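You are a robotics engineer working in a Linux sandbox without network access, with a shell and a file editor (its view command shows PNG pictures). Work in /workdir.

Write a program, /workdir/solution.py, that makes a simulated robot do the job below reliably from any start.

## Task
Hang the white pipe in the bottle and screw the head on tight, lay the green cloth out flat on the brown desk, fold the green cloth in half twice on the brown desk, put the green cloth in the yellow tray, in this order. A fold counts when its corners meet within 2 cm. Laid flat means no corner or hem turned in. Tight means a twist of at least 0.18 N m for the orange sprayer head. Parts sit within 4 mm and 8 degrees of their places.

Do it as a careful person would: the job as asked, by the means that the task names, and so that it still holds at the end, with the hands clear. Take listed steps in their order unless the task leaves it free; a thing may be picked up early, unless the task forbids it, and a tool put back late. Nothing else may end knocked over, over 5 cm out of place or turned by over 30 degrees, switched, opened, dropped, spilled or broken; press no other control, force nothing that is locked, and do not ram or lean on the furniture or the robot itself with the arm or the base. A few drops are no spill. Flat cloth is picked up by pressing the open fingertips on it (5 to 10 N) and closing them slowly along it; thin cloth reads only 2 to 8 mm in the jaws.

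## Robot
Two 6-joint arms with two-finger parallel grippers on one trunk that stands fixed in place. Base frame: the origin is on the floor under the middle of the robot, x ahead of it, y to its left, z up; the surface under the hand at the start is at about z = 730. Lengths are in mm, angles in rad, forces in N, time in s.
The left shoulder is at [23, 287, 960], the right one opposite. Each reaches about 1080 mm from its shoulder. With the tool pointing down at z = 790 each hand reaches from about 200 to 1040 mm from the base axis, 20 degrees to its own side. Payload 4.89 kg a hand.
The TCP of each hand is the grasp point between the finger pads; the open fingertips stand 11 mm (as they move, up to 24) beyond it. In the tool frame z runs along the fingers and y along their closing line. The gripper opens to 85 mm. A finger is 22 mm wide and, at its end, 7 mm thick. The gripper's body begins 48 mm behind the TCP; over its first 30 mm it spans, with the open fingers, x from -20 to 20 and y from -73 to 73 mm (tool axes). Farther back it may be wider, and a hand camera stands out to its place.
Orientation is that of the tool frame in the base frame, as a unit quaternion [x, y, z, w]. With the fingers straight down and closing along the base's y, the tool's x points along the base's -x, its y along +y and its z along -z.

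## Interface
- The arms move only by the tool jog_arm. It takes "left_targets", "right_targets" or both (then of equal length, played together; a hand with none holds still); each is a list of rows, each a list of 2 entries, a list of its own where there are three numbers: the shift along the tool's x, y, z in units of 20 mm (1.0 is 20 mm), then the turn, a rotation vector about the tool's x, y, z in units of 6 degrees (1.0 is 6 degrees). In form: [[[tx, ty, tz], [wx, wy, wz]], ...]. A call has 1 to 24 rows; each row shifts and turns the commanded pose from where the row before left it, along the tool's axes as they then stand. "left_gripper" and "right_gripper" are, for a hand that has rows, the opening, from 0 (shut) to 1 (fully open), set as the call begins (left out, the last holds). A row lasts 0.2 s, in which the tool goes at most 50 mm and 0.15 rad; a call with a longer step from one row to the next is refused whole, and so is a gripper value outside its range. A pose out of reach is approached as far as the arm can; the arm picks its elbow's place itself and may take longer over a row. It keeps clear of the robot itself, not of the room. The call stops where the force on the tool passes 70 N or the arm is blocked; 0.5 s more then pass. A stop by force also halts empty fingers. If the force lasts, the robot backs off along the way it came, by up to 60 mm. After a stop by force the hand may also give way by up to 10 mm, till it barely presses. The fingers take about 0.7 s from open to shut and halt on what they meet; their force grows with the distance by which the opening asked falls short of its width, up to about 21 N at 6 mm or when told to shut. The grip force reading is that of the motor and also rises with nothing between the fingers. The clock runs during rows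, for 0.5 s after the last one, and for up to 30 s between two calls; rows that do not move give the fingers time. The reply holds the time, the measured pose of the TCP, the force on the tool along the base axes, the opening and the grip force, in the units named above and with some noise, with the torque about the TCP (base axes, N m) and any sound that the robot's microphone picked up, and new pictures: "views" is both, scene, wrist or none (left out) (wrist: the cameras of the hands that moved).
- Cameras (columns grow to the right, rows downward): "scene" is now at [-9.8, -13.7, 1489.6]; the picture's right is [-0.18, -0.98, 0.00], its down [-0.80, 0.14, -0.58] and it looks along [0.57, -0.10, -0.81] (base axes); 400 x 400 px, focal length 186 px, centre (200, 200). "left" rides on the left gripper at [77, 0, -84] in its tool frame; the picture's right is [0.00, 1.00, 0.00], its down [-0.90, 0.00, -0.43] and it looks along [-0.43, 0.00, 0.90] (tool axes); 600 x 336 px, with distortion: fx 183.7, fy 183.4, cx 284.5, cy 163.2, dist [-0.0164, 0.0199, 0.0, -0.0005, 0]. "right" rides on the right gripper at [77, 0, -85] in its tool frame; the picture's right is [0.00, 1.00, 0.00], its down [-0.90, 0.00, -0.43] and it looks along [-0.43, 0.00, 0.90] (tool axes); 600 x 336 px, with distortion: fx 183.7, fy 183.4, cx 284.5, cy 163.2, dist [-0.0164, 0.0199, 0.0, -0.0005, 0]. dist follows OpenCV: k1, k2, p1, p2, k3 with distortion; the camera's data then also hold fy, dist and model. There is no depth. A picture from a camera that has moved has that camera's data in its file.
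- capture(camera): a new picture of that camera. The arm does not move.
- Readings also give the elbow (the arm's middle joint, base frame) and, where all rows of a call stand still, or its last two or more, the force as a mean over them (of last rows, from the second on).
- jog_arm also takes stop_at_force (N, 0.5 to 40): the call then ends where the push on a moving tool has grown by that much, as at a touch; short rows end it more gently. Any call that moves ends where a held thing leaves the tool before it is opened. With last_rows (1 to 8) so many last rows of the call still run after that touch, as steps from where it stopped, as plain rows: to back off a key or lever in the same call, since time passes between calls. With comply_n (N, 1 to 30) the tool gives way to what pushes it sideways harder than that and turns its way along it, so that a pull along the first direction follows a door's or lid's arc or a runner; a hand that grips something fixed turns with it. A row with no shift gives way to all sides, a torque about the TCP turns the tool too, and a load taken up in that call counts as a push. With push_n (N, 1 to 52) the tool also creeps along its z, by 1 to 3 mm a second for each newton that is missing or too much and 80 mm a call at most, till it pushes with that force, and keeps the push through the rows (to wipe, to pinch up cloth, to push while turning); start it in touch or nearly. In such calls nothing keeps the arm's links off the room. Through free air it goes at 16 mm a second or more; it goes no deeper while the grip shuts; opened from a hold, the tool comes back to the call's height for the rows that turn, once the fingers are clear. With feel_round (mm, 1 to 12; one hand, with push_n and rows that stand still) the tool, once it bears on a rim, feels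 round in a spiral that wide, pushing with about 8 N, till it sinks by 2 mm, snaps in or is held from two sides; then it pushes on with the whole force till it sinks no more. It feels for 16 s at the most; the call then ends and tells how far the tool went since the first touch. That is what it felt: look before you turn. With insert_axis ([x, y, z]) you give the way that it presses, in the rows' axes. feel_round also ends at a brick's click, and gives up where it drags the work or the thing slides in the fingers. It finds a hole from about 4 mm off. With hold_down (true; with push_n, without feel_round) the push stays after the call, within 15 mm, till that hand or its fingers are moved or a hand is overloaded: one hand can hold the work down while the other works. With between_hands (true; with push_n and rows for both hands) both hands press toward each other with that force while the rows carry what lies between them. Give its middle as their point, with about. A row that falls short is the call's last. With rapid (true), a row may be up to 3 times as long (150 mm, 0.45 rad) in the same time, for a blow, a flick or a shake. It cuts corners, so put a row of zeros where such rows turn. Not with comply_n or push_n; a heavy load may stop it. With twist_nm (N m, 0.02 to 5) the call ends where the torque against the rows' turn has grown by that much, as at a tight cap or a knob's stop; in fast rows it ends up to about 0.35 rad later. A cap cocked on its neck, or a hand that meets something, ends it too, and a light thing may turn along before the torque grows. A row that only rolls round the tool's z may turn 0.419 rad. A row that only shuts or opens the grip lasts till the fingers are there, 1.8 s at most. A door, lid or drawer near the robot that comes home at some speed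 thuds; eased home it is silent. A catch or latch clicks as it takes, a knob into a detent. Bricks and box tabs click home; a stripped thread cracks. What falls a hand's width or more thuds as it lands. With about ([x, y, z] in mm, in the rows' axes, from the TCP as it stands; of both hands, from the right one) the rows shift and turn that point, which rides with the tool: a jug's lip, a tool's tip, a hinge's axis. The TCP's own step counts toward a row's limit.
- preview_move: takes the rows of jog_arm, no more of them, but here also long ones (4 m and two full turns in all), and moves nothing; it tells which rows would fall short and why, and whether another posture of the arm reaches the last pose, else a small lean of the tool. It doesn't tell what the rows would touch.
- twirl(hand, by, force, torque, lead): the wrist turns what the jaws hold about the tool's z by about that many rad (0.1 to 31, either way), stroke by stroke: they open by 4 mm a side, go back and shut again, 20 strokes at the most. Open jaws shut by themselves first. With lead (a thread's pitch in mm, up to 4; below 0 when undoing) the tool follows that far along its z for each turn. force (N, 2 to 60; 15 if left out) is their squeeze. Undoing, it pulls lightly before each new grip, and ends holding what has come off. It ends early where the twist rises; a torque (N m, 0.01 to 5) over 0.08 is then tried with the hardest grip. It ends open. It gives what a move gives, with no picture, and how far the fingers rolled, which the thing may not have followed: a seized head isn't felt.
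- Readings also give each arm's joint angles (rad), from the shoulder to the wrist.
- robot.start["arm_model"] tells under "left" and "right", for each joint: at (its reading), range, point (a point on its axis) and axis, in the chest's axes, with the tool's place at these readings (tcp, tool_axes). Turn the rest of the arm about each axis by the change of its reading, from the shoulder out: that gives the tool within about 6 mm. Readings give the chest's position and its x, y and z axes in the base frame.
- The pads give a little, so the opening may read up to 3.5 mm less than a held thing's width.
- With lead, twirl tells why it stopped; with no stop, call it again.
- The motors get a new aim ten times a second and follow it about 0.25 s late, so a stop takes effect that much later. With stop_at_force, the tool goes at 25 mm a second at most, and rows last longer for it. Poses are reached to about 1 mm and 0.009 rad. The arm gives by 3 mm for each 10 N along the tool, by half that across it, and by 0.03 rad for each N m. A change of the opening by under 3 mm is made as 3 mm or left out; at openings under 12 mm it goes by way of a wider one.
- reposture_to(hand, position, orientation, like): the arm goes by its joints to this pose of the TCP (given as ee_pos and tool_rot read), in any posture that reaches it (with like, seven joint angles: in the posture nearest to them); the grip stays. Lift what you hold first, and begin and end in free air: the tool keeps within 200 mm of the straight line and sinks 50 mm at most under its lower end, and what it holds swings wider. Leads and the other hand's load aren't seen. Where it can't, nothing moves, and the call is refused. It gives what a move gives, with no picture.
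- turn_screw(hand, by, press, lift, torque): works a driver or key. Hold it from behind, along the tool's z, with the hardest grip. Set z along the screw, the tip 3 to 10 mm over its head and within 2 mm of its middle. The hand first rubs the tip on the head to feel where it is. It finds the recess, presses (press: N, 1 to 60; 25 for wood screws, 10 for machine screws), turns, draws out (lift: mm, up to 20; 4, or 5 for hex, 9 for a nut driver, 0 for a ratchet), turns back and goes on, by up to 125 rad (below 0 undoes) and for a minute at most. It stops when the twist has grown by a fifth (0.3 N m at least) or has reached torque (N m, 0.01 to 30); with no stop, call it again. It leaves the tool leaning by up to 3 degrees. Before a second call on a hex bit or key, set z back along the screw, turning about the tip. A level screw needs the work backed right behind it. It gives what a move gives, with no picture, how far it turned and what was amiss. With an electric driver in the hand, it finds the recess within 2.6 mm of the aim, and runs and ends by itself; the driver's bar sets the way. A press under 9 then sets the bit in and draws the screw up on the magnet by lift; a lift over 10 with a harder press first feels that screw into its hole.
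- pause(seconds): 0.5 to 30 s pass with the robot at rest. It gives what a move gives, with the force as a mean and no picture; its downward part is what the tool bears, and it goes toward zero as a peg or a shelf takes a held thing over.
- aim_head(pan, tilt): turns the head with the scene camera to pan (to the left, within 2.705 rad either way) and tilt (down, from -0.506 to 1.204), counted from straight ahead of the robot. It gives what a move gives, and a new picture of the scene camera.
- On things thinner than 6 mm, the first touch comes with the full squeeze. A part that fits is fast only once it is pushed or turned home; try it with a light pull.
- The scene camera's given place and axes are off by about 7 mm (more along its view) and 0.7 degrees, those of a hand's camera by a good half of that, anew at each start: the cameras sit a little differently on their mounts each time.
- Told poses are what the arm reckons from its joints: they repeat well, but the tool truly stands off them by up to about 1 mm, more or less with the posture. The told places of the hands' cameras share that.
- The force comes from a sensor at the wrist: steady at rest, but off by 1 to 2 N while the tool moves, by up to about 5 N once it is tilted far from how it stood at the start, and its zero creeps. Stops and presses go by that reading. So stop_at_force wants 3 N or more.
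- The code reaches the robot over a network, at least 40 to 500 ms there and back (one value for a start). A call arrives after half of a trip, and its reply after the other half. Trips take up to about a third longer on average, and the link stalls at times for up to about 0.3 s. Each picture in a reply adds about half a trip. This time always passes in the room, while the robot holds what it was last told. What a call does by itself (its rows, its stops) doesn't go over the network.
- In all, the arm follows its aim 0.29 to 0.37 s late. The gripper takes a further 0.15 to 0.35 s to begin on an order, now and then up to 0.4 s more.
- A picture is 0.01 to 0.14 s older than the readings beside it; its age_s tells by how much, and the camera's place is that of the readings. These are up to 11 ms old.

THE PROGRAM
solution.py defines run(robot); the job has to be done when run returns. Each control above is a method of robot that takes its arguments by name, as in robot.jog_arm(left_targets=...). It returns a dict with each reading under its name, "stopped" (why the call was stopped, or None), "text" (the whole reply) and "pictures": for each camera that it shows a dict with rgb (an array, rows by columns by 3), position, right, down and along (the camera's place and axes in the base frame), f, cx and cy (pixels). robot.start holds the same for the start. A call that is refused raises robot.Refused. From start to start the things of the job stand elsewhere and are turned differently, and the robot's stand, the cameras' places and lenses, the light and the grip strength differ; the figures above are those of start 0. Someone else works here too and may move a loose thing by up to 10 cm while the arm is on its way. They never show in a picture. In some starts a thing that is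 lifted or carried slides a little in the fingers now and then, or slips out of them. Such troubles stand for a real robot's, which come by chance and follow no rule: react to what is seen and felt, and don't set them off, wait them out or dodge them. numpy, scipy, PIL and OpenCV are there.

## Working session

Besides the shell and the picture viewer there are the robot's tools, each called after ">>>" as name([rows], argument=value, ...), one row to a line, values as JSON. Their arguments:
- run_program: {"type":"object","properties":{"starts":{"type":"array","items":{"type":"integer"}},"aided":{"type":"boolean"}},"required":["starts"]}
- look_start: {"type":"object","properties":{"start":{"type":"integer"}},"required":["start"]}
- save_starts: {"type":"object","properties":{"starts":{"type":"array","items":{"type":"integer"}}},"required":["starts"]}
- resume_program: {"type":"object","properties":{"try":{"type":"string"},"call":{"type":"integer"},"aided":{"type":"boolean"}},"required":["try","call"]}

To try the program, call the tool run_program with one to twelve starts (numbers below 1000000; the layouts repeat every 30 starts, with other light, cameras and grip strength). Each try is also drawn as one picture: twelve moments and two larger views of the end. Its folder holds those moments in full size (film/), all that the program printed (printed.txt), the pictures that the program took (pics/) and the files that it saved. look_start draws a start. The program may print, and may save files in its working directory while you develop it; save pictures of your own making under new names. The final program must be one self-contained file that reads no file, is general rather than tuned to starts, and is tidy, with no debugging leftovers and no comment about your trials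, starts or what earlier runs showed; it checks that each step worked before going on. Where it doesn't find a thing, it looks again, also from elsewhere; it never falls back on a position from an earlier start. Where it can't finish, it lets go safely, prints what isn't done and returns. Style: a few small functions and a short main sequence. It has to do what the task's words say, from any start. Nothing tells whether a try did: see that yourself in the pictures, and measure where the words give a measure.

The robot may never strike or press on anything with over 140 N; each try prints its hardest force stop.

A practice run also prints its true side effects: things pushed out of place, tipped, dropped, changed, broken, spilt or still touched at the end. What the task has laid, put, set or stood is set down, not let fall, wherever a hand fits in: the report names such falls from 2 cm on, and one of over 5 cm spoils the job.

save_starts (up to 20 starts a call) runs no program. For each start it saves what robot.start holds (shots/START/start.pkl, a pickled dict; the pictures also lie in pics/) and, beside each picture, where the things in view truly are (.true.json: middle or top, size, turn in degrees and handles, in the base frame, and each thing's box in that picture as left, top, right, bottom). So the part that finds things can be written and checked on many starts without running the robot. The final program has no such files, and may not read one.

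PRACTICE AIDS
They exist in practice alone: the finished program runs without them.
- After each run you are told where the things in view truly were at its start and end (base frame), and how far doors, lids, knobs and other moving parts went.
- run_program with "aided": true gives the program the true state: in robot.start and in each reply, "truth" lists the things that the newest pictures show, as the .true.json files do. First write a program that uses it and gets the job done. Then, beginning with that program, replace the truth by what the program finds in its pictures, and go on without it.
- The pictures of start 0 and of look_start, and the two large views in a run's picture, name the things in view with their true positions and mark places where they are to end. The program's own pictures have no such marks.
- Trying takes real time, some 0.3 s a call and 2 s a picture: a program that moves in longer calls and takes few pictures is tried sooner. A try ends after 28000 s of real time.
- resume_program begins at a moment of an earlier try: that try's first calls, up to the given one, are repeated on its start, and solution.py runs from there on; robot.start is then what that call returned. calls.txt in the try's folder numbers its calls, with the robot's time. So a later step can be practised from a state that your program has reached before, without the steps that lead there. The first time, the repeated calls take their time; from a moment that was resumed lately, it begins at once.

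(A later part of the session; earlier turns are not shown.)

View /workdir/tmp/m.png

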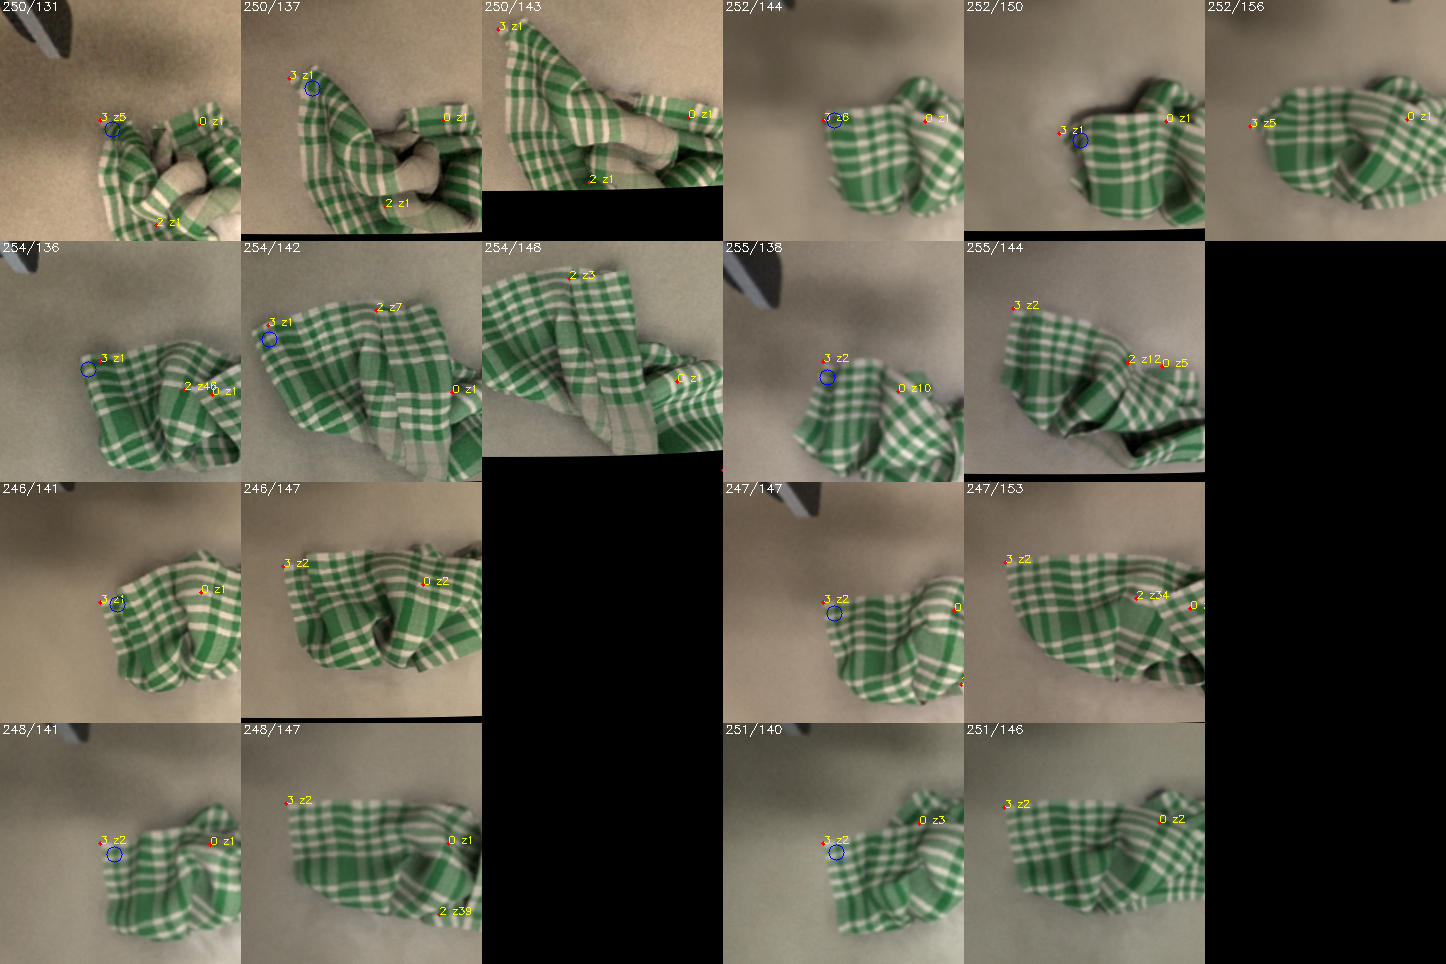

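```bash
cd /workdir/dev; wc -l f/*.py; cat f/d_cloth.py
```

```text
  217 f/a_rig.py
  314 f/b_see.py
  301 f/c_bottle.py
  466 f/d_cloth.py
   64 f/e_main.py
   11 f/x_reach.py
   14 f/x_res.py
   89 f/z_dbg.py
 1476 total
# ---- Handling the cloth

BENCH = at([530, 170], DESK)


def survey(rig, around, height, hand="left"):
    eye = at(np.clip(around[:2], [300, -60], [760, 650]), DESK + height)
    return Cloth(rig.look_from(hand, eye), around)


def find_cloth(rig):
    """The cloth, looked for from one place over the desk after another."""
    rig.park("right")
    for offset in (0, 0), (150, 200), (200, -150), (-150, 200), (-150, -150):
        try:
            cloth = survey(rig, BENCH + at(offset, 0), 440)
        except Trouble:
            continue
        if dist(cloth.middle, BENCH + at(offset, 0)) > 90 or cloth.area < 30000:
            return survey(rig, cloth.middle, 280 if cloth.area < 30000 else 440)
        return cloth
    raise Trouble("the cloth is nowhere to be seen")


def desk_edge(rig):
    """The y of the desk's left edge, as seen from straight above it."""
    y = BENCH[1] + 330
    for x in 2 * [520, 440, 600]:
        seen = find_edge(rig.look_from("left", np.array([x, y, DESK + 300])), [x, y])
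        if seen is not None and abs(seen - y) < 20:
            return seen
        y = y if seen is None else seen
    raise Trouble("the desk's left edge is nowhere to be seen")


def touch_down(rig, spots, opening, origin=None):
    """Sets the fingertips down at {hand: (point, rotation)}, at a slant if they are to come from an origin."""
    lines = {h: (at(p, TOUCH), UP + (0 if origin is None else unit(origin - p)), R) for h, (p, R) in spots.items()}
    rig.travel({h: [(at(rig.place(h), max(rig.place(h)[2], 860)), None), (at(p + 22 * up, 860), R), (p + 22 * up, R)]
                for h, (p, up, R) in lines.items()}, grip=opening)
    for hand, (p, up, R) in lines.items():
        rig.go(hand, p - 12 * up, R, step=4, stop_at_force=4)


def drag(rig, spots, by):
    """Slides the cloth along the desk under the shut fingers."""
    touch_down(rig, spots, 0)
    rig.shift(spots, by, step=12, push_n=4)
    rig.shift(spots, 90 * UP)


def press(rig, spots, origin):
    """Presses corners down, stroking them away from an origin."""
    touch_down(rig, spots, 0, origin)
    rig.shift(spots, -3 * UP)
    rig.shift(spots, 60 * UP)


def holding(rig, hands):
    return all(0.4 < rig.width(h) < 20 for h in hands)


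def pinch(rig, spots):
    """Pinches up the cloth at {hand: (point, rotation)}; tells whether each hand holds it."""
    touch_down(rig, spots, 50)
    rig.jog({h: [STILL] * 5 for h in spots}, 0, push_n=7)
    rig.shift(spots, 7 * UP, step=4, grip=0)
    log('! p' + ','.join('%.1f' % rig.width(h) for h in spots))  #dbg
    return holding(rig, spots)


def pinch_corner(rig, hand, corner, k, prefer=np.pi):
    """Pinches a corner with the jaws closing across its side k."""
    along, inward = corner.sides[k], corner.sides[1 - k]
    return pinch(rig, {hand: (corner.place + 16 * along + 20 * inward, across(inward, prefer))})


def hold_up(rig, turns, middle, span):
    """Lifts the cloth with both hands to `middle` and pulls it taut along y, by `span` at most; tells the span."""
    left, right = map(rig.place, HANDS)
    half, centre, swing = min(dist(left, right), span) * 0.47, (left + right) / 2, bearing(left - right)
    routes = {}
    for hand in HANDS:
        raised = centre + (middle - centre) * [0, 0.4, 0.7]
        routes[hand] = [(raised + SIDE[hand] * half * way(swing), None)]
        poses = glide(hand, (at(raised, middle[2]), rig.pose(hand)[1]), (middle, turns[hand]), 3)
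        for s, (p, R) in zip((1 / 3, 2 / 3, 1), poses):
            routes[hand].append((p + SIDE[hand] * half * way(swing + s * wrap(np.pi / 2 - swing)), R))
    rig.travel(routes, step=25)
    if not rig.travel({h: [(middle + SIDE[h] * span / 2 * Y, None)] for h in HANDS}, step=3, stop_at_force=3):
        span = dist(*map(rig.place, HANDS)) - 6
        rig.travel({h: [(middle + SIDE[h] * span / 2 * Y, None)] for h in HANDS})
    return span


def fling(rig, turns, span, length, ahead, end):
    """Holds the cloth up and swings it down along x, so that it lands stretched out behind the hands at `end`."""
    swing = np.array([(-145, 0, 0), (140, 0, -50), (105, 0, -105), (80, 0, -110), (40, 0, -30)])
    swing = swing * [ahead * min(1, length / 220 + 0.1), 0, (length - 5) / 295]
    run = swing[:, 0].sum() * X + 30 * ahead * X
    span = hold_up(rig, turns, at(end - run, TOUCH + length + 30), span)
    ends = {h: at(rig.place(h) + run, TOUCH + 4) for h in HANDS}
    rig.jog({h: [[(step @ rig.pose(h)[1] / 20).tolist(), [0, 0, 0]] for step in swing] for h in HANDS}, rapid=True)
    rig.travel({h: [(p - 8 * ahead * X + 5 * UP, None), (p, None)] for h, p in ends.items()}, step=15)
    log('! S%d' % span)  #dbg
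    return span


def clamp(rig, hem, inward, edge, heading):
    """Scoops up a hem that droops over the desk's edge and shuts the left jaws on it; tells their width."""
    p = at(hem + inward * (edge + 14.5 + 10 * abs(inward[0]) - hem[1]) / inward[1], DESK + 7)
    R = tool_down(heading, -1.25 * inward)
    rig.go("left", p - 50 * inward + 100 * UP, R, grip=56)
    rig.settle("left", p - 50 * inward, R)
    if not rig.go("left", p, R, step=6, stop_at_force=5):
        p = rig.place("left") - 4 * inward
        log('! bumped')  #dbg
    log('! s', droop(edge))  #dbg
    rig.go("left", p + 30 * UP, R, step=6, stop_at_force=8)
    log('! >', droop(edge))  #dbg
    return rig.grip("left", 0, 3)


def unclamp(rig):
    rig.travel({"left": [(rig.place("left") + 9 * UP, None)] * 2}, grip=24)
    rig.withdraw("left", 50, step=15)


# ---- Laying it flat

def facing(corner, k=0):
    """1 or -1, by the way round from a corner's side k to its other side."""
    return np.sign(np.cross(corner.sides[k], corner.sides[1 - k])[2])


def take_tip(rig, cloth):
    """Draws out the cloth's far left tip and pinches it; tells the way into the cloth and how that corner faces."""
    tip, inward = cloth.tip(unit([0.7, 1, 0]))
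    for depth, reach in (6, 75), (13, 60):
        drag(rig, {"left": (tip + depth * inward, across(inward))}, -reach * inward)
        cloth = survey(rig, tip - reach / 2 * inward, 260)
        tip, inward = cloth.tip(-inward)
        for corner in cloth.corners():
            if corner.fit > 0.55 and dist(corner.place, tip) < 30:
                log('! clean')  #dbg
                pinch_corner(rig, "left", corner, 1)
                return unit(sum(corner.sides)), facing(corner)
        log('! unclean')  #dbg
    pinch(rig, {"left": (tip + 16 * inward, across(inward))})
    return inward, 0


def trail(rig, R):
    """Lets the cloth hang from the left hand and draws it out along the desk."""
    rig.park("right")
    path = [(-120, 430), (-100, 380), (60, 275), (190, 140), (265, 40)]
    route = [(at(BENCH + [-20, y, 0], TOUCH + z), R) for y, z in path]
    rig.travel({"left": [(at(rig.place("left"), 900), None)] + route}, step=28)


def next_corner(corners, held, face):
    """An open corner that shares a side with the held one, and that side; None if there is none."""
    for corner in corners:
        for k in (0, 1):
            straight = corner.sides[k] @ unit(held - corner.place) > (0.7 if facing(corner) == -face else 0.9)
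            if corner.fit > 0.55 and straight and dist(held, corner.place) < SIDES[k] + 5:
                return corner, k


def far_hem(cloth, corners):
    """A place on a straight hem near one of the corners, else on the cloth's right tip: (place, along, inward, face)."""
    best, spot = 15, None
    for corner in corners:
        for k in (0, 1):
            along, inward = corner.sides[k], corner.sides[1 - k]
            u, v = ((cloth.points - corner.place) @ side for side in (along, inward))
            stray = [v[abs(u - s) < 4].min(initial=99) for s in (52, 70, 88)]
            if np.abs(stray).max() < best:
                best = np.abs(stray).max()
                log('! hk%d/%d' % (k, best))  #dbg
                spot = corner.place + 70 * along + (stray[1] + 15) * inward, along, inward + along / 2, facing(corner, k)
    tip, inward = cloth.tip(-Y)
    return spot or (tip + 45 * inward, normal(inward), inward, 1)


def unfurl(rig, cloth):
    """Opens the crumpled cloth; tells which way it was flung by two corners, or 0 if it did not come to that."""
    inward, face = take_tip(rig, cloth)
    R, trailed = rig.pose("left")[1], False
    for step in range(7):
        if not holding(rig, ["left"]):
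            break
        if not trailed:
            trail(rig, turned(R, inward, (0, 2, -2, 0)[step // 2] * X - Y))
        trailed = not trailed
        cloth = survey(rig, BENCH - [20, 40, 0], 330 if trailed else 400, "right")
        held = at(rig.place("left"), DESK)
        corners = [c for c in cloth.corners() if c.fit > 0.5 and dist(c.place, held) > 210]
        if next_corner(corners, held, face):
            corner, k = next_corner(corners, held, face)
            log('! B%d' % k)  #dbg
            if pinch_corner(rig, "right", corner, k):
                ahead, trailed = facing(corner, k), True
                turns = {"left": turned(R, inward, -Y - ahead * X), "right": turned(rig.pose("right")[1], corner.sides[k], Y)}
                span = fling(rig, turns, SIDES[k] + 10, SIDES[1 - k] - 15, ahead, BENCH + (20 + 190 * ahead) * X)
                if span < SIDES[k] - 25 and holding(rig, ["right"]):
                    return ahead
            rig.let_go(["right"])
        elif trailed:
            spot, along, into, ahead = far_hem(cloth, [c for c in corners if dist(c.place, held) > 280])
            log('! hem')  #dbg
            if dist(spot, held) > 210 and pinch(rig, {"right": (spot, across(along))}):
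                turns = {"left": turned(R, inward, -Y), "right": turned(rig.pose("right")[1], into, Y)}
                fling(rig, turns, 380, 245, ahead, BENCH + (20 + 140 * ahead) * X)
            rig.let_go(["right"])
    return 0


def open_side(cloth):
    """The best side with both corners open: (corner for the left hand, for the right, side), or None."""
    best, side = 0, None
    for pair in combinations([c for c in cloth.corners() if c.fit > 0.5], 2):
        a, b = sorted(pair, key=lambda corner: -corner.place[1])
        chord = unit(b.place - a.place)
        for k in (0, 1):
            straight = min(a.sides[k] @ chord, -b.sides[k] @ chord)
            score = a.fit + b.fit + straight + 0.3 * abs(chord[1])
            if (score > best and straight > 0.8 and -60 < dist(a.place, b.place) - SIDES[k] < 20
                    and a.sides[1 - k] @ b.sides[1 - k] > 0):
                best, side = score, (a, b, k)
    return side


def spread(rig, a, b, k, turn_over):
    """Takes two corners and flings the cloth out; tells which way, or 0 if a hand missed."""
    corners = dict(zip(HANDS, (a, b)))
    if not all(pinch_corner(rig, h, corners[h], k, np.pi - SIDE[h] * 0.5) for h in HANDS):
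        return 0
    ahead = facing(b, k) * (-1 if turn_over else 1)
    turns = {h: turned(rig.pose(h)[1], corners[h].sides[k], -SIDE[h] * Y) for h in HANDS}
    fling(rig, turns, SIDES[k] - 34, SIDES[1 - k] - 15, ahead, BENCH + (20 + 190 * ahead) * X)
    return ahead


def tug(rig, box, back):
    """Draws the hem that landed first back a little, which pulls out a pleat."""
    hem = box.middle + (box.depth / 2 - 20) * back
    drag(rig, {h: (hem + SIDE[h] * (box.width / 2 - 35) * box.left, tool_down(np.pi)) for h in HANDS}, 50 * back)


def lies_flat(cloth, slack):
    short, long = sorted(cloth.box()[3:])
    log('! [%dx%d g%d a%d]' % (*cloth.box()[3:], cloth.gap(), cloth.area / SIDES[0] / SIDES[1] * 100), opened())  #dbg
    return (short > SIDES[0] - 9 - slack and long > SIDES[1] - 9 - slack and cloth.gap() < 17 + slack
            and cloth.area > 0.89 * SIDES[0] * SIDES[1] - 300 * slack)


def end_turns(along):
    """The rotations with which the hands take the two ends of a line that runs towards the left hand."""
    return {h: across(normal(along), np.pi - SIDE[h] * 0.5) for h in HANDS}


def inspect_corners(rig, middle, along):
    """Each hand looks closely at one end of the spread cloth; tells where the corners lie and how open they are."""
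    outward = np.array([[SIDE[h] * along, s * normal(along)] for h in HANDS for s in (1, -1)])
    ideal = middle + np.array(SIDES[::-1]) / 2 @ outward
    ends = dict(zip(HANDS, ideal.reshape(2, 2, 3).mean(1)))
    rig.travel({h: [(at(ends[h], 880), R)] for h, R in end_turns(along).items()}, grip=85)
    seen = {h: Cloth(rig.look(h), ends[h]).corners() for h in HANDS}
    found = [next((c for c in seen[HANDS[k // 2]] if dist(c.place, p) < 35), Corner(0, p, None)) for k, p in enumerate(ideal)]
    places, fits = np.array([c.place for c in found]), np.array([c.fit for c in found])
    log('! fits', *(fits * 100).astype(int), 'sides', *[int(dist(places[a], places[b])) for a, b in ((0, 1), (2, 3), (0, 2), (1, 3))], 'true', *true_sides(places))  #dbg
    return places, fits


def smooth_corners(rig, box):
    """Presses the corners down; tells where they lie, or None if one is turned in."""
    along = box.left if box.width > box.depth else box.ahead
    places, fits = inspect_corners(rig, box.middle, along)
    if fits.min() < 0.45:
        return None
    for k in (0, 1):
        spots = {h: places[2 * n + k] + 21 * unit(box.middle - places[2 * n + k]) for n, h in enumerate(HANDS)}
        press(rig, {h: (spots[h], R) for h, R in end_turns(along).items()}, box.middle)
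    return inspect_corners(rig, box.middle, along)[0]


def lay_flat(rig, edge):
    """Lays the cloth out flat; tells where its corners lie, those for the left hand first."""
    cloth, spreads = find_cloth(rig), 0
    for attempt in range(10):
        if cloth.tip(Y)[0][1] > edge - 85 and cloth.middle[1] > BENCH[1] + 80 or not 330 < cloth.middle[0] < 760:
            log('! recentre')  #dbg
            drag(rig, {"left": (cloth.tip(unit(BENCH - cloth.middle))[0] / 2 + cloth.middle / 2, tool_down(np.pi))}, at(BENCH - cloth.middle, 0))
            cloth = find_cloth(rig)
        side = open_side(cloth) if cloth.area > 30000 and spreads < 3 else None
        ahead, spreads = (spread(rig, *side, spreads == 1), spreads + 1) if side else (unfurl(rig, cloth), 0)
        rig.let_go(HANDS)
        cloth = find_cloth(rig)
        if ahead and lies_flat(cloth, 22):
            tug(rig, cloth.box(), -ahead * cloth.box().ahead)
            cloth = find_cloth(rig)
        if lies_flat(cloth, 2 * attempt):
            corners = smooth_corners(rig, cloth.box())
            if corners is not None:
                return corners
            cloth = find_cloth(rig)
    raise Trouble("the cloth would not lie flat")


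# ---- Folding it

STRIP, STACK = SIDES[0] / 2, SIDES[1] / 2 - 5


def fold_lengthwise(rig, corners, edge):
    """Lifts the cloth by its middle line and lays it down doubled, its left end over the desk's edge."""
    left, right = corners.reshape(2, 2, 3).mean(1)
    along, turns = unit(left - right), end_turns(left - right)
    if not pinch(rig, {"left": (left - 16 * along, turns["left"]), "right": (right + 16 * along, turns["right"])}):
        raise Trouble("the cloth slipped from a hand")
    turns = {h: turned(R, along, Y) for h, R in turns.items()}
    y = edge + 23 - SIDES[1] / 2
    x = next(x for x in range(620, 0, -10) if reachable("right", at([x, y - 143], TOUCH), turns["right"]))
    fling(rig, turns, SIDES[1] - 32, STRIP - 15, 1, at([x, min(y - 45, 340)], DESK))
    log('! F0', pairs())  #dbg
    rig.shift(HANDS, (edge + 5 - rig.place("left")[1]) * Y, step=10)
    rig.let_go(HANDS, 35)
    rig.park("right")
    strip = survey(rig, at([x - STRIP / 2, y + 30], DESK), 300)
    box = strip.box()
    log('! F1', pairs(), '[%dx%d g%d] over%d' % (box.depth, box.width, strip.gap(), strip.tip(Y)[0][1] - edge), droop(edge))  #dbg
    if not (abs(box.depth - STRIP) < 12 and abs(box.width - SIDES[1]) < 22 and strip.gap() < 24):
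        raise Trouble("the first fold came out uneven")
    return strip


def fold_across(rig, strip, edge):
    """Takes the strip's left end and lays it on the right one; tells where the four corners then lie."""
    _, ahead, left, _, _ = strip.box()
    first, last = (strip.corner_towards(s * left - ahead) for s in (1, -1))
    log('! err', *corner_errors(first, last))  #dbg
    width = clamp(rig, first + STRIP / 2 * ahead, -left, edge, bearing(-ahead))
    log('! w%.1f' % width)  #dbg
    if not 1.6 < width < 4:
        raise Trouble("the strip's end did not come between the jaws")
    p, R = rig.pose("left")
    start = p + FINGERTIP * R[:, 2]
    end = at(start + (SIDES[1] - 1 - 2 * (start - last) @ left) * left, DESK + 14)
    log('! bite%d' % (SIDES[1] - 13 - (start - last) @ left))  #dbg
    arc = [tip_pose(start + (end - start) * (1 - np.cos(np.pi * s)) / 2 + 0.375 * dist(start, end) * np.sin(np.pi * s) * UP,
                    turn(1.9 * s * ahead) @ R) for s in np.arange(1, 13) / 12]
    rig.travel({"left": arc}, step=18)
    offs('arc', -left, ahead)  #dbg
    unclamp(rig)
    offs('F2', -left, ahead)  #dbg
    press(rig, {"left": (last + 19 * (ahead + left), across(ahead + left))}, None)
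    stack = survey(rig, last + 50 * (ahead + left), 230)
    box = stack.box()
    offs('P', -left, ahead); log('! [%dx%d g%d]' % (box.depth, box.width, stack.gap()), *['%d:%d/%d' % (c.fit * 100, (c.place - last) @ left, (c.place - last) @ ahead) for c in stack.corners()[:2]], 'K%d/%d' % ((stack.corner_towards(-left - ahead) - last) @ left, (stack.corner_towards(-left - ahead) - last) @ ahead))  #dbg
    if box.depth > STRIP + 18 or box.width > STACK:
        raise Trouble("the second fold came out uneven")
    return stack


# ---- Putting it in the tray

def shove(rig, middle, ahead, pivot, angle, run):
    """Pushes the stack from behind its first fold: clockwise round the pivot by `angle`, then straight on."""
    R = across(normal(ahead), np.pi + angle / 2)
    start = middle - (STRIP / 2 + 23) * ahead
    touch_down(rig, {"left": (start, R)}, 80)
    start = at(start, rig.place("left")[2])
    turns = [turn(-UP * a) for a in np.linspace(0, angle, int(angle / 0.07) + 2)]
    poses = [(start, R)] + [(pivot + Q @ (start + 12 * ahead - pivot), Q @ R) for Q in turns]
    (p, R), ahead = poses[-1], turns[-1] @ ahead
    poses += [(p + s * ahead, R) for s in np.linspace(0, run, int(run / 12) + 2)[1:]]
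    rig.jog({"left": to_rows(poses)}, push_n=2)
    rig.shift(["left"], 4 * UP - 8 * ahead)
    rig.shift(["left"], 60 * UP)


def corners_over_edge(rig, stack, onward, edge):
    """Turns the stack until its four corners stand out over the desk's edge; tells where, and which way it faces."""
    for _ in range(5):
        box = stack.box()
        ahead = max((box.ahead, box.left, -box.ahead, -box.left), key=lambda side: side @ onward)
        corner = stack.corner_towards(ahead + normal(ahead))
        offs('moved', normal(ahead), -ahead); log('! over%d h%.2f' % (corner[1] - edge, bearing(ahead)), *corner_errors(corner))  #dbg
        if corner[1] > edge + 20:
            return corner, ahead
        middle = corner - STACK / 2 * normal(ahead) + (((stack.points - corner) @ ahead).min() + STRIP / 2) * ahead
        angle, pivot = wrap(bearing(ahead) - 1.05), middle - 90 * normal(ahead)
        angle *= angle > 0.2
        corner, onward = pivot + turn(-UP * angle) @ (corner - pivot), turn(-UP * angle) @ ahead
        run = max((edge + 29 - corner[1]) / onward[1], 0)
        log('! run%d' % run)  #dbg
        shove(rig, middle, ahead, pivot, angle, run)
        stack = survey(rig, corner + run * onward - 30 * Y, 230)
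    raise Trouble("the folded cloth would not slide")


def landing(tray):
    """The left hand's way down into the tray, its camera turned away from the bottle."""
    u, v = (side * np.sign(side @ (tray.neck - tray.place)) for side in (way(tray.heading), normal(way(tray.heading))))
    middle = tray.place - 32 * u - 3 * v
    for slant in sorted(np.arange(-0.5, 0.5, 0.02), key=abs):
        back, heading = turn(UP * slant) @ unit(v - u), bearing(-u - v) + slant
        poses = [tip_pose(at(middle + s * back, FLOOR + z), tool_down(heading, -lean * back))
                 for s, z, lean in ((50, 420, 0), (128, 300, 0), (128, 192, 0), (-64, 30, 0.55))]
        rolls = [posture("left", *pose).roll for pose in poses]
        if max(np.abs(rolls)) < 3 and np.ptp(rolls) < 2:
            log('! slant%.2f' % slant)  #dbg
            return poses
    raise Trouble("the tray is out of reach")


def take_out(rig, tray):
    """Carries the cloth back to the desk if it lies in the tray."""
    cloth = survey(rig, (3 * tray.place + BENCH) / 4, 400)
    if dist(cloth.middle, tray.place) > 120:
        return
    spot = min(cloth.points, key=lambda p: dist(p, tray.place + (tray.place - tray.neck) / 5))
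    R = tool_down(bearing(tray.place - tray.neck))
    rig.go("left", at(spot, ABOVE), R)
    pinch(rig, {"left": (spot, R)})
    route = [at(spot, 1180), at(BENCH, 1100), at(BENCH + 120 * Y, TOUCH + 30)]
    rig.travel({"left": [(p, R) for p in route]}, step=25)
    rig.let_go(["left"])
    rig.park("left")


def put_in_tray(rig, stack, tray, edge):
    corner, ahead = corners_over_edge(rig, stack, -X, edge)
    tray.look()
    tray.slide([495, -25])
    rig.go("right", [380, -400, 1200], tool_down(np.pi))
    carry(rig, *corners_over_edge(rig, survey(rig, corner - 30 * Y, 230), ahead, edge), tray, edge)


def carry(rig, corner, ahead, tray, edge):
    inward = -unit(ahead + normal(ahead))
    heading = bearing(-normal(inward))
    width = clamp(rig, corner, inward, edge, heading)
    log('! w%.1f' % width)  #dbg
    if not 2 < width < 8:
        raise Trouble("the folded cloth did not come between the jaws")
    rise = [(at(rig.place("left") + s * inward, TOUCH + z), tool_down(heading, -lean * inward))
            for s, z, lean in ((20, 65, 0.6), (115, 170, 0), (155, 230, 0), (155, 420, 0))]
    over, *down = landing(tray)
    rig.travel({"left": rise + [over]}, step=22)
    rig.look('left'); offs('air', X, Y)  #dbg
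    if not holding(rig, ["left"]):
        raise Trouble("the folded cloth slipped out")
    rig.travel({"left": down}, step=12)
    offs('down', X, Y)  #dbg
    unclamp(rig)
    rig.go("left", at(rig.place("left"), ABOVE + 20), over[1])
    cloth = survey(rig, tray.place, 350)
    offs('T', X, Y); log('! [%dx%d g%d]' % (*cloth.box()[3:], cloth.gap()))  #dbg
    if not G.get('forced') and VAR(4) == 0: G['forced'] = 1; raise Trouble('forced')  #dbg
    if max(cloth.box()[3:]) > STRIP + 9 or cloth.gap() > 24 or dist(cloth.middle, tray.place) > 70:
        raise Trouble("the cloth did not land neatly in the tray")
    rig.park("left")
```

```bash
cd /workdir/dev; cat f/a_rig.py f/e_main.py f/z_dbg.py; cat mkf.sh
```

```text
"""Puts the spray bottle together, then lays the cloth flat, folds it twice and puts it in the tray."""
from collections import namedtuple
from itertools import combinations

import cv2
import numpy as np
from scipy import ndimage
from scipy.spatial.transform import Rotation as Rot

X, Y, UP = np.eye(3)
HANDS = ("left", "right")
SIDE = {"left": 1, "right": -1}
STILL = [[0, 0, 0], [0, 0, 0]]
CAMERA_AT = np.array([77.0, 0.0, -84.5])
CAMERA_PITCH = 0.444
FINGERTIP = 25.0
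DESK = 730.0
TOUCH = DESK + FINGERTIP


class Trouble(Exception):
    """A step that could not be done."""


# ---- Geometry

def unit(v):
    v = np.asarray(v, float)
    return v / max(np.linalg.norm(v), 1e-9)


def dist(a, b):
    return float(np.linalg.norm(np.subtract(a, b)))


def way(angle):
    return np.array([np.cos(angle), np.sin(angle), 0.0])


def bearing(v):
    return float(np.arctan2(v[1], v[0]))


def normal(direction):
    return np.cross(UP, direction)


def wrap(angle):
    return (angle + np.pi) % (2 * np.pi) - np.pi


def at(p, z):
    return np.array([p[0], p[1], z], float)


def turn(rotvec):
    return Rot.from_rotvec(rotvec).as_matrix()


def lattice(*axes):
    return np.stack(np.meshgrid(*axes, indexing="ij"), -1).reshape(-1, len(axes))


def tool_down(heading, lean=(0, 0, 0)):
    """Fingers down, camera towards `heading`; the wrist then leans over by the level vector `lean` (rad)."""
    return turn(np.cross(UP, lean)) @ np.column_stack([way(heading), -way(heading + np.pi / 2), -UP])


def heading_and_lean(R):
    """The inverse of tool_down."""
    back = -R[:, 2]
    lean = unit(back * [1, 1, 0]) * np.arccos(np.clip(back[2], -1, 1))
    return bearing(turn(-np.cross(UP, lean)) @ R[:, 0]), lean


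def across(direction, prefer=np.pi):
    """Fingers down, the jaws closing along a level direction, the camera near the heading `prefer`."""
    heading = bearing(direction) + np.pi / 2
    return tool_down(min((heading, heading + np.pi), key=lambda h: abs(wrap(h - prefer))))


def turned(R, was, becomes):
    return turn(UP * wrap(bearing(becomes) - bearing(was))) @ R


def tip_pose(tip, R):
    return tip - FINGERTIP * R[:, 2], R


def camera_pose(eye, heading, pitch=0.0):
    """The tool pose that puts its camera at `eye`, looking `pitch` away from straight down."""
    R = tool_down(heading, way(heading) * (pitch - CAMERA_PITCH))
    return np.asarray(eye, float) - R @ CAMERA_AT, R


# ---- Moving

BASE = {hand: np.array([60.0, 420.0 * SIDE[hand], 960.0]) for hand in HANDS}
PARK = {"left": (np.array([430, 480, 1100]), tool_down(np.pi)), "right": (np.array([400, -140, 1100]), tool_down(np.pi))}
Posture = namedtuple("Posture", "stretch bend roll")


def posture(hand, p, R):
    """How far the arm stretches for a tool pose, and its last two joint angles."""
    wrist = p - 242 * R[:, 2] - BASE[hand]
    sideways = normal(way(bearing(wrist) + SIDE[hand] * np.arcsin(min(134 / np.hypot(*wrist[:2]), 1))))
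    link = unit(np.cross(R[:, 2], sideways))
    return Posture(dist(wrist + 127 * SIDE[hand] * sideways, 100 * link), np.arccos(np.clip(R[:, 2] @ sideways, -1, 1)),
                   np.arctan2(np.cross(-link, R[:, 0]) @ R[:, 2], -link @ R[:, 0]))


def reachable(hand, p, R):
    stretch, bend, roll = posture(hand, p, R)
    return 230 < stretch < 800 and 0.3 < bend < np.pi - 0.3 and abs(roll) < 2.95


def rolled(hand, p, R, lowest=-2.97, highest=2.97):
    """R turned about the fingers until the wrist's roll lies between two angles."""
    roll = posture(hand, p, R).roll
    return R @ turn(UP * (np.clip(roll, lowest, highest) - roll))


def glide(hand, start, end, n):
    """n poses from start to end, rolling the way that keeps the wrist inside its range."""
    (p0, R0), (p1, R1) = start, end
    (h0, lean0), (h1, lean1) = heading_and_lean(R0), heading_and_lean(R1)
    roll = posture(hand, p0, R0).roll - posture(hand, p1, R1).roll
    h1 = h0 + roll + wrap(h1 - h0 - roll)
    return [(p0 + (p1 - p0) * s, tool_down(h0 + (h1 - h0) * s, lean0 + (lean1 - lean0) * s))
            for s in np.arange(1, n + 1) / n]


def to_rows(poses):
    return [[(R0.T @ (p1 - p0) / 20).tolist(), (Rot.from_matrix(R0.T @ R1).as_rotvec(degrees=True) / 6).tolist()]
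            for (p0, R0), (p1, R1) in zip(poses, poses[1:])]


class Rig:
    """The robot with its newest readings, moved by poses in the base frame."""

    def __init__(self, robot):
        self.robot, self.now = robot, robot.start
        self.camera_shift = {h: camera_error(View(robot.start["pictures"][h]), *self.pose(h)) for h in HANDS}

    def pose(self, hand):
        return np.array(self.now[hand + "_ee_pos"]), Rot.from_quat(self.now[hand + "_tool_rot"]).as_matrix()

    def place(self, hand):
        return self.pose(hand)[0]

    def width(self, hand):
        return self.now[hand + "_width"]

    def jog(self, rows, grip=None, **options):
        """Plays {hand: rows} with the jaws opened to `grip` mm; tells whether the rows ran to their end."""
        if grip is not None:
            options.update({hand + "_gripper": grip / 85 for hand in rows})
        for first in range(0, max(map(len, rows.values())), 24):
            self.now = self.robot.jog_arm(**{h + "_targets": r[first:first + 24] for h, r in rows.items()}, **options)
            if any(word in (self.now["stopped"] or "") for word in ("limit", "blocked")):
                raise Trouble("an arm ran into something")
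            if self.now["stopped"]:
                return False
        return True

    def travel(self, routes, step=40, **options):
        """Moves the hands together through {hand: [(position, rotation or None), ...]}, `step` mm a row."""
        poses = {hand: [self.pose(hand)] for hand in routes}
        for goals in zip(*routes.values()):
            legs, n = {}, 1
            for hand, (p, R) in zip(routes, goals):
                start = poses[hand][-1]
                legs[hand] = start, (np.asarray(p, float), rolled(hand, p, start[1] if R is None else R))
                shift, spin = 12 * np.linalg.norm(to_rows([start] + glide(hand, *legs[hand], 12)), axis=2).max(axis=0)
                n = max(n, int(np.ceil(max(shift * 20 / step, spin / 1.35))))
            for hand in routes:
                poses[hand] += glide(hand, *legs[hand], n)
        return self.jog({hand: to_rows(poses[hand]) for hand in routes}, **options)

    def go(self, hand, p, R=None, **options):
        return self.travel({hand: [(p, R)]}, **options)

    def settle(self, hand, p, R, grip=None):
        """Goes to a pose and takes out what is left of the error."""
        self.go(hand, p, R, grip=grip)
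        self.go(hand, p, R)

    def shift(self, hands, by, **options):
        return self.travel({h: [(self.place(h) + by, None)] for h in hands}, **options)

    def withdraw(self, hand, mm, **options):
        self.shift([hand], -mm * self.pose(hand)[1][:, 2], **options)

    def park(self, hand):
        if dist(self.place(hand), PARK[hand][0]) > 10:
            self.go(hand, *PARK[hand])

    def grip(self, hand, mm, rows=2):
        self.jog({hand: [STILL] * rows}, mm)
        return self.width(hand)

    def let_go(self, hands, opening=50):
        self.jog({h: [STILL] * 2 for h in hands}, opening)
        self.shift(hands, 90 * UP)

    def look(self, hand):
        p, R = self.pose(hand)
        view = View(self.robot.capture(camera=hand)["pictures"][hand], R @ self.camera_shift[hand])
        for part in gripper_parts(self.width(hand)):
            view.hide(p + part @ R.T)
        return view

    def look_from(self, hand, eye, heading=np.pi, pitch=0.25):
        self.go(hand, *camera_pose(eye, heading, pitch), grip=85)
        return self.look(hand)


# ---- The job

def clear_hands(rig):
    """Sets down what a hand still holds, and parks both."""
    for hand in HANDS:
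        if holding(rig, [hand]):
            rig.go(hand, at(rig.place(hand), TOUCH + 10), step=10, stop_at_force=4)
        if rig.place(hand)[2] < ABOVE:
            rig.grip(hand, 50)
            rig.withdraw(hand, 50)
            rig.go(hand, at(rig.place(hand), ABOVE))
    for hand in HANDS:
        rig.park(hand)


def put_away_cloth(rig, tray):
    """Lays the cloth flat, folds it and puts it in the tray, beginning anew if a step goes wrong."""
    edge = desk_edge(rig)
    log('! edge', edge - true_edge())  #dbg
    for attempts_left in (2, 1, 0):
        try:
            corners = lay_flat(rig, edge)
            log('! |')  #dbg
            stack = fold_across(rig, fold_lengthwise(rig, corners, edge), edge)
            return put_in_tray(rig, stack, tray, edge)
        except Trouble as trouble:
            log('! AGAIN', trouble)  #dbg
            attempts_left = min(attempts_left, 1) if attempts_left == 2 else 0  #dbg
            if not attempts_left:
                raise
            clear_hands(rig)
            if tray.place[1] > -150:
                take_out(rig, tray)
            tray.slide([tray.place[0], -275])


def run(robot):
    robot = Spy(robot)  #dbg
    rig = Rig(robot)
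    robot.rig = rig  #dbg
    tray, step = None, "finding the tray"
    try:
        rig.park("left")
        tray = Tray(rig)
        tray.slide([np.clip(510 + (tray.place - tray.neck)[0], 485, 560), -275])
        step = "hanging the pipe"
        hang_pipe(rig, tray)
        step = "screwing the head on"
        screw_head(rig, tray)
        step = "folding the cloth and putting it in the tray"
        log('! t%d\n! /' % rig.now['t'])  #dbg
        put_away_cloth(rig, tray)
    except (Trouble, robot.Refused) as trouble:
        print(f"Not done from {step} on: {trouble}")
        log('! TROUBLE', trouble)  #dbg
    clear_hands(rig)
    try:
        if tray:
            tray.look()
            tray.slide()
    except (Trouble, robot.Refused) as trouble:
        print(f"The tray is not back in its place: {trouble}")
    clear_hands(rig)
    offs('END', X, Y); log('! t%d' % rig.now['t'])  #dbg


import pickle, os, sys, time, traceback
G = {}
def things(r):
    return {x['name']: x for x in r.get('truth') or []}
def fmt(x):
    if isinstance(x, np.ndarray): return str(np.round(x, 1).tolist())
    if isinstance(x, (float, np.floating)): return '%.2f' % x
    return str(x)
def log(*a):
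    with open('log.txt', 'a') as f: print(*[fmt(x) for x in a], file=f)
def extra(r):
    return [l[:200] for l in r['text'].split('\n') if not l.startswith(('left_', 'right_', 'chest', 'head pan', 't:', 'right joints', 'left joints', 'stops so far'))]
def truth_line(r):
    T = things(r); out = []
    for k in ('small bottle', 'suction pipe', 'orange sprayer head', 'yellow tray'):
        if k in T: out.append('%s %s y%d t%d' % (k.split()[-1], [int(v) for v in T[k]['centre']], T[k]['yaw'], T[k]['tilt']))
    c = T.get('green cloth')
    if c: out.append('cloth %s %.2f top %d' % ([[int(v) for v in p] for p in c['own_corners']], c['lies_open'], c['top_z']))
    return out
class Spy:
    def __init__(s, robot):
        s.r = robot; s.start = robot.start; s.Refused = robot.Refused; s.n = 0; s.seen = {}; s.last = robot.start; s.truth = things(robot.start); G['spy'] = s
    def __getattr__(s, name):
        def call(**kw):
            r = getattr(s.r, name)(**kw); s.n += 1
            f = sys._getframe(1); who = []
            while f is not None:
                if f.f_code.co_filename.endswith('solution.py') and f.f_code.co_name not in ('jog', 'travel', 'go', 'shift', 'run', 'look', 'look_from', 'main', '<listcomp>', '<dictcomp>', '<genexpr>'): who.append(f.f_code.co_name)
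                f = f.f_back
            who = '<'.join(who[:3])
            s.truth.update(things(r))
            if name == 'capture':
                cam = kw['camera']
                pickle.dump(dict(pic=r['pictures'][cam], truth=things(r), who=who, cam=cam, shift=s.rig.camera_shift[cam], now={k: v for k, v in s.last.items() if k.startswith(('left_', 'right_'))}), open('c%03d.pkl' % s.n, 'wb'))
                log('#%d' % s.n, 'capture', cam, who)
            elif 't' in r and 'left_ee_pos' in r:
                s.last = r
                hs = [h for h in HANDS if h + '_targets' in kw or kw.get('hand') == h]
                log('#%d' % s.n, 't%.0f' % r['t'], who, {k: round(v, 2) for k, v in kw.items() if not k.endswith('_targets')} or '', *['%s %s F%s Tz%.2f w%.1f g%.0f' % (h[0], r[h + '_ee_pos'], [round(v) for v in r[h + '_ft_force']], r[h + '_torque'][2], r[h + '_width'], r[h + '_grasp_force']) for h in hs], *extra(r))
            else: log('#%d' % s.n, name, who, r['text'][:300].replace('\n', ' | '))
            new = [l for l in truth_line(r) if s.seen.get(l.split()[0]) != l]
            for l in new: s.seen[l.split()[0]] = l
            if new: log('      =', *new)
            return r
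        return call
def safe(f):
    def g(*a):
        try: return f(*a)
        except KeyError: return ''
    return g
def TK(): return np.array(G['spy'].truth['green cloth']['own_corners'], float)
@safe
def pairs():
    K = TK(); return '/'.join(str(v) for v in sorted(int(dist(K[i], K[j])) for i, j in combinations(range(4), 2))[:2])
@safe
def opened(): return 'o%d' % (100 * G['spy'].truth['green cloth']['lies_open'])
@safe
def true_sides(places):
    K = TK(); K = [K[np.argmin(np.linalg.norm(K - p, axis=1))] for p in places]
    return [int(dist(K[a], K[b])) for a, b in ((0, 1), (2, 3), (0, 2), (1, 3), (0, 3), (1, 2))] + ['z'] + [int(k[2] - 730) for k in K]
@safe
def corner_errors(*ps):
    K = TK(); return ['%d,%d' % tuple((p - K[np.linalg.norm(K - p, axis=1) < 40].mean(0))[:2]) if (np.linalg.norm(K - p, axis=1) < 40).any() else '?' for p in ps]
@safe
def offs(tag, f, side):
    K = TK(); m = K.mean(0); worst = max(dist(K[i], K[j]) for i, j in combinations(range(4), 2))
    log('!', tag, 'max%d' % worst, *(['%d/%d/%d' % ((k - m) @ f, (k - m) @ side, k[2] - 730) for k in K] if tag in ('arc', 'F2', 'P', 'T') else []), 't%d' % (G['spy'].truth['green cloth']['top_z'] - 730))
ONCE = 0
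@safe
def droop(edge):
    K = TK(); return ' '.join('%d/%d' % (k[1] - edge, k[2] - 730) for k in K if k[1] > edge - 60)
def true_edge():
    t = G['spy'].truth.get('brown desk'); return t['top'][1] + 600 if t else 0
@safe
def in_tray():
    T = G['spy'].truth; t = T['yellow tray']; R = turn(-UP * np.radians(t['yaw']))
    log('! in', *['%d,%d,%d' % tuple(R @ (np.array(q) - at(t['centre'], 734))) for q in T['green cloth']['corners']])
def tell(rig, find, thing):
    kind = find.__name__[5:]; T = rig.robot.truth
    t = T.get({'tray': 'yellow tray', 'pipe': 'suction pipe', 'head': 'orange sprayer head', 'bottle': 'small bottle'}[kind])
    if not t: return log('! %s%d' % (kind[0], thing.fit * 100))
    c, a = at(t['centre'], DESK), np.radians(t['yaw'])
    if kind == 'pipe': c = c + 62.5 * way(thing.heading)
    if kind == 'head': c = c + 14.5 * way(a)
    log('! %s%d/%.0f' % (kind[0], thing.fit * 100, dist(c, thing.place)))
def VAR(n=2): return int(abs(G['spy'].start['pictures']['left']['position'][0]) * 10 + G['spy'].start['right_ee_pos'][1] * 10) % n
def LAST(): return (-64, 30, 0.55)
#!/bin/bash
# mkf.sh [final | extra dev file]: builds ../solution.py
cd /workdir/dev/f
if [ "$1" = final ]; then cat a_rig.py b_see.py c_bottle.py d_cloth.py e_main.py | grep -v '#dbg' > /workdir/solution.py
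else cat a_rig.py b_see.py c_bottle.py d_cloth.py e_main.py z_dbg.py $1 > /workdir/solution.py; fi
python3 -m py_compile /workdir/solution.py && wc -l /workdir/solution.py
```

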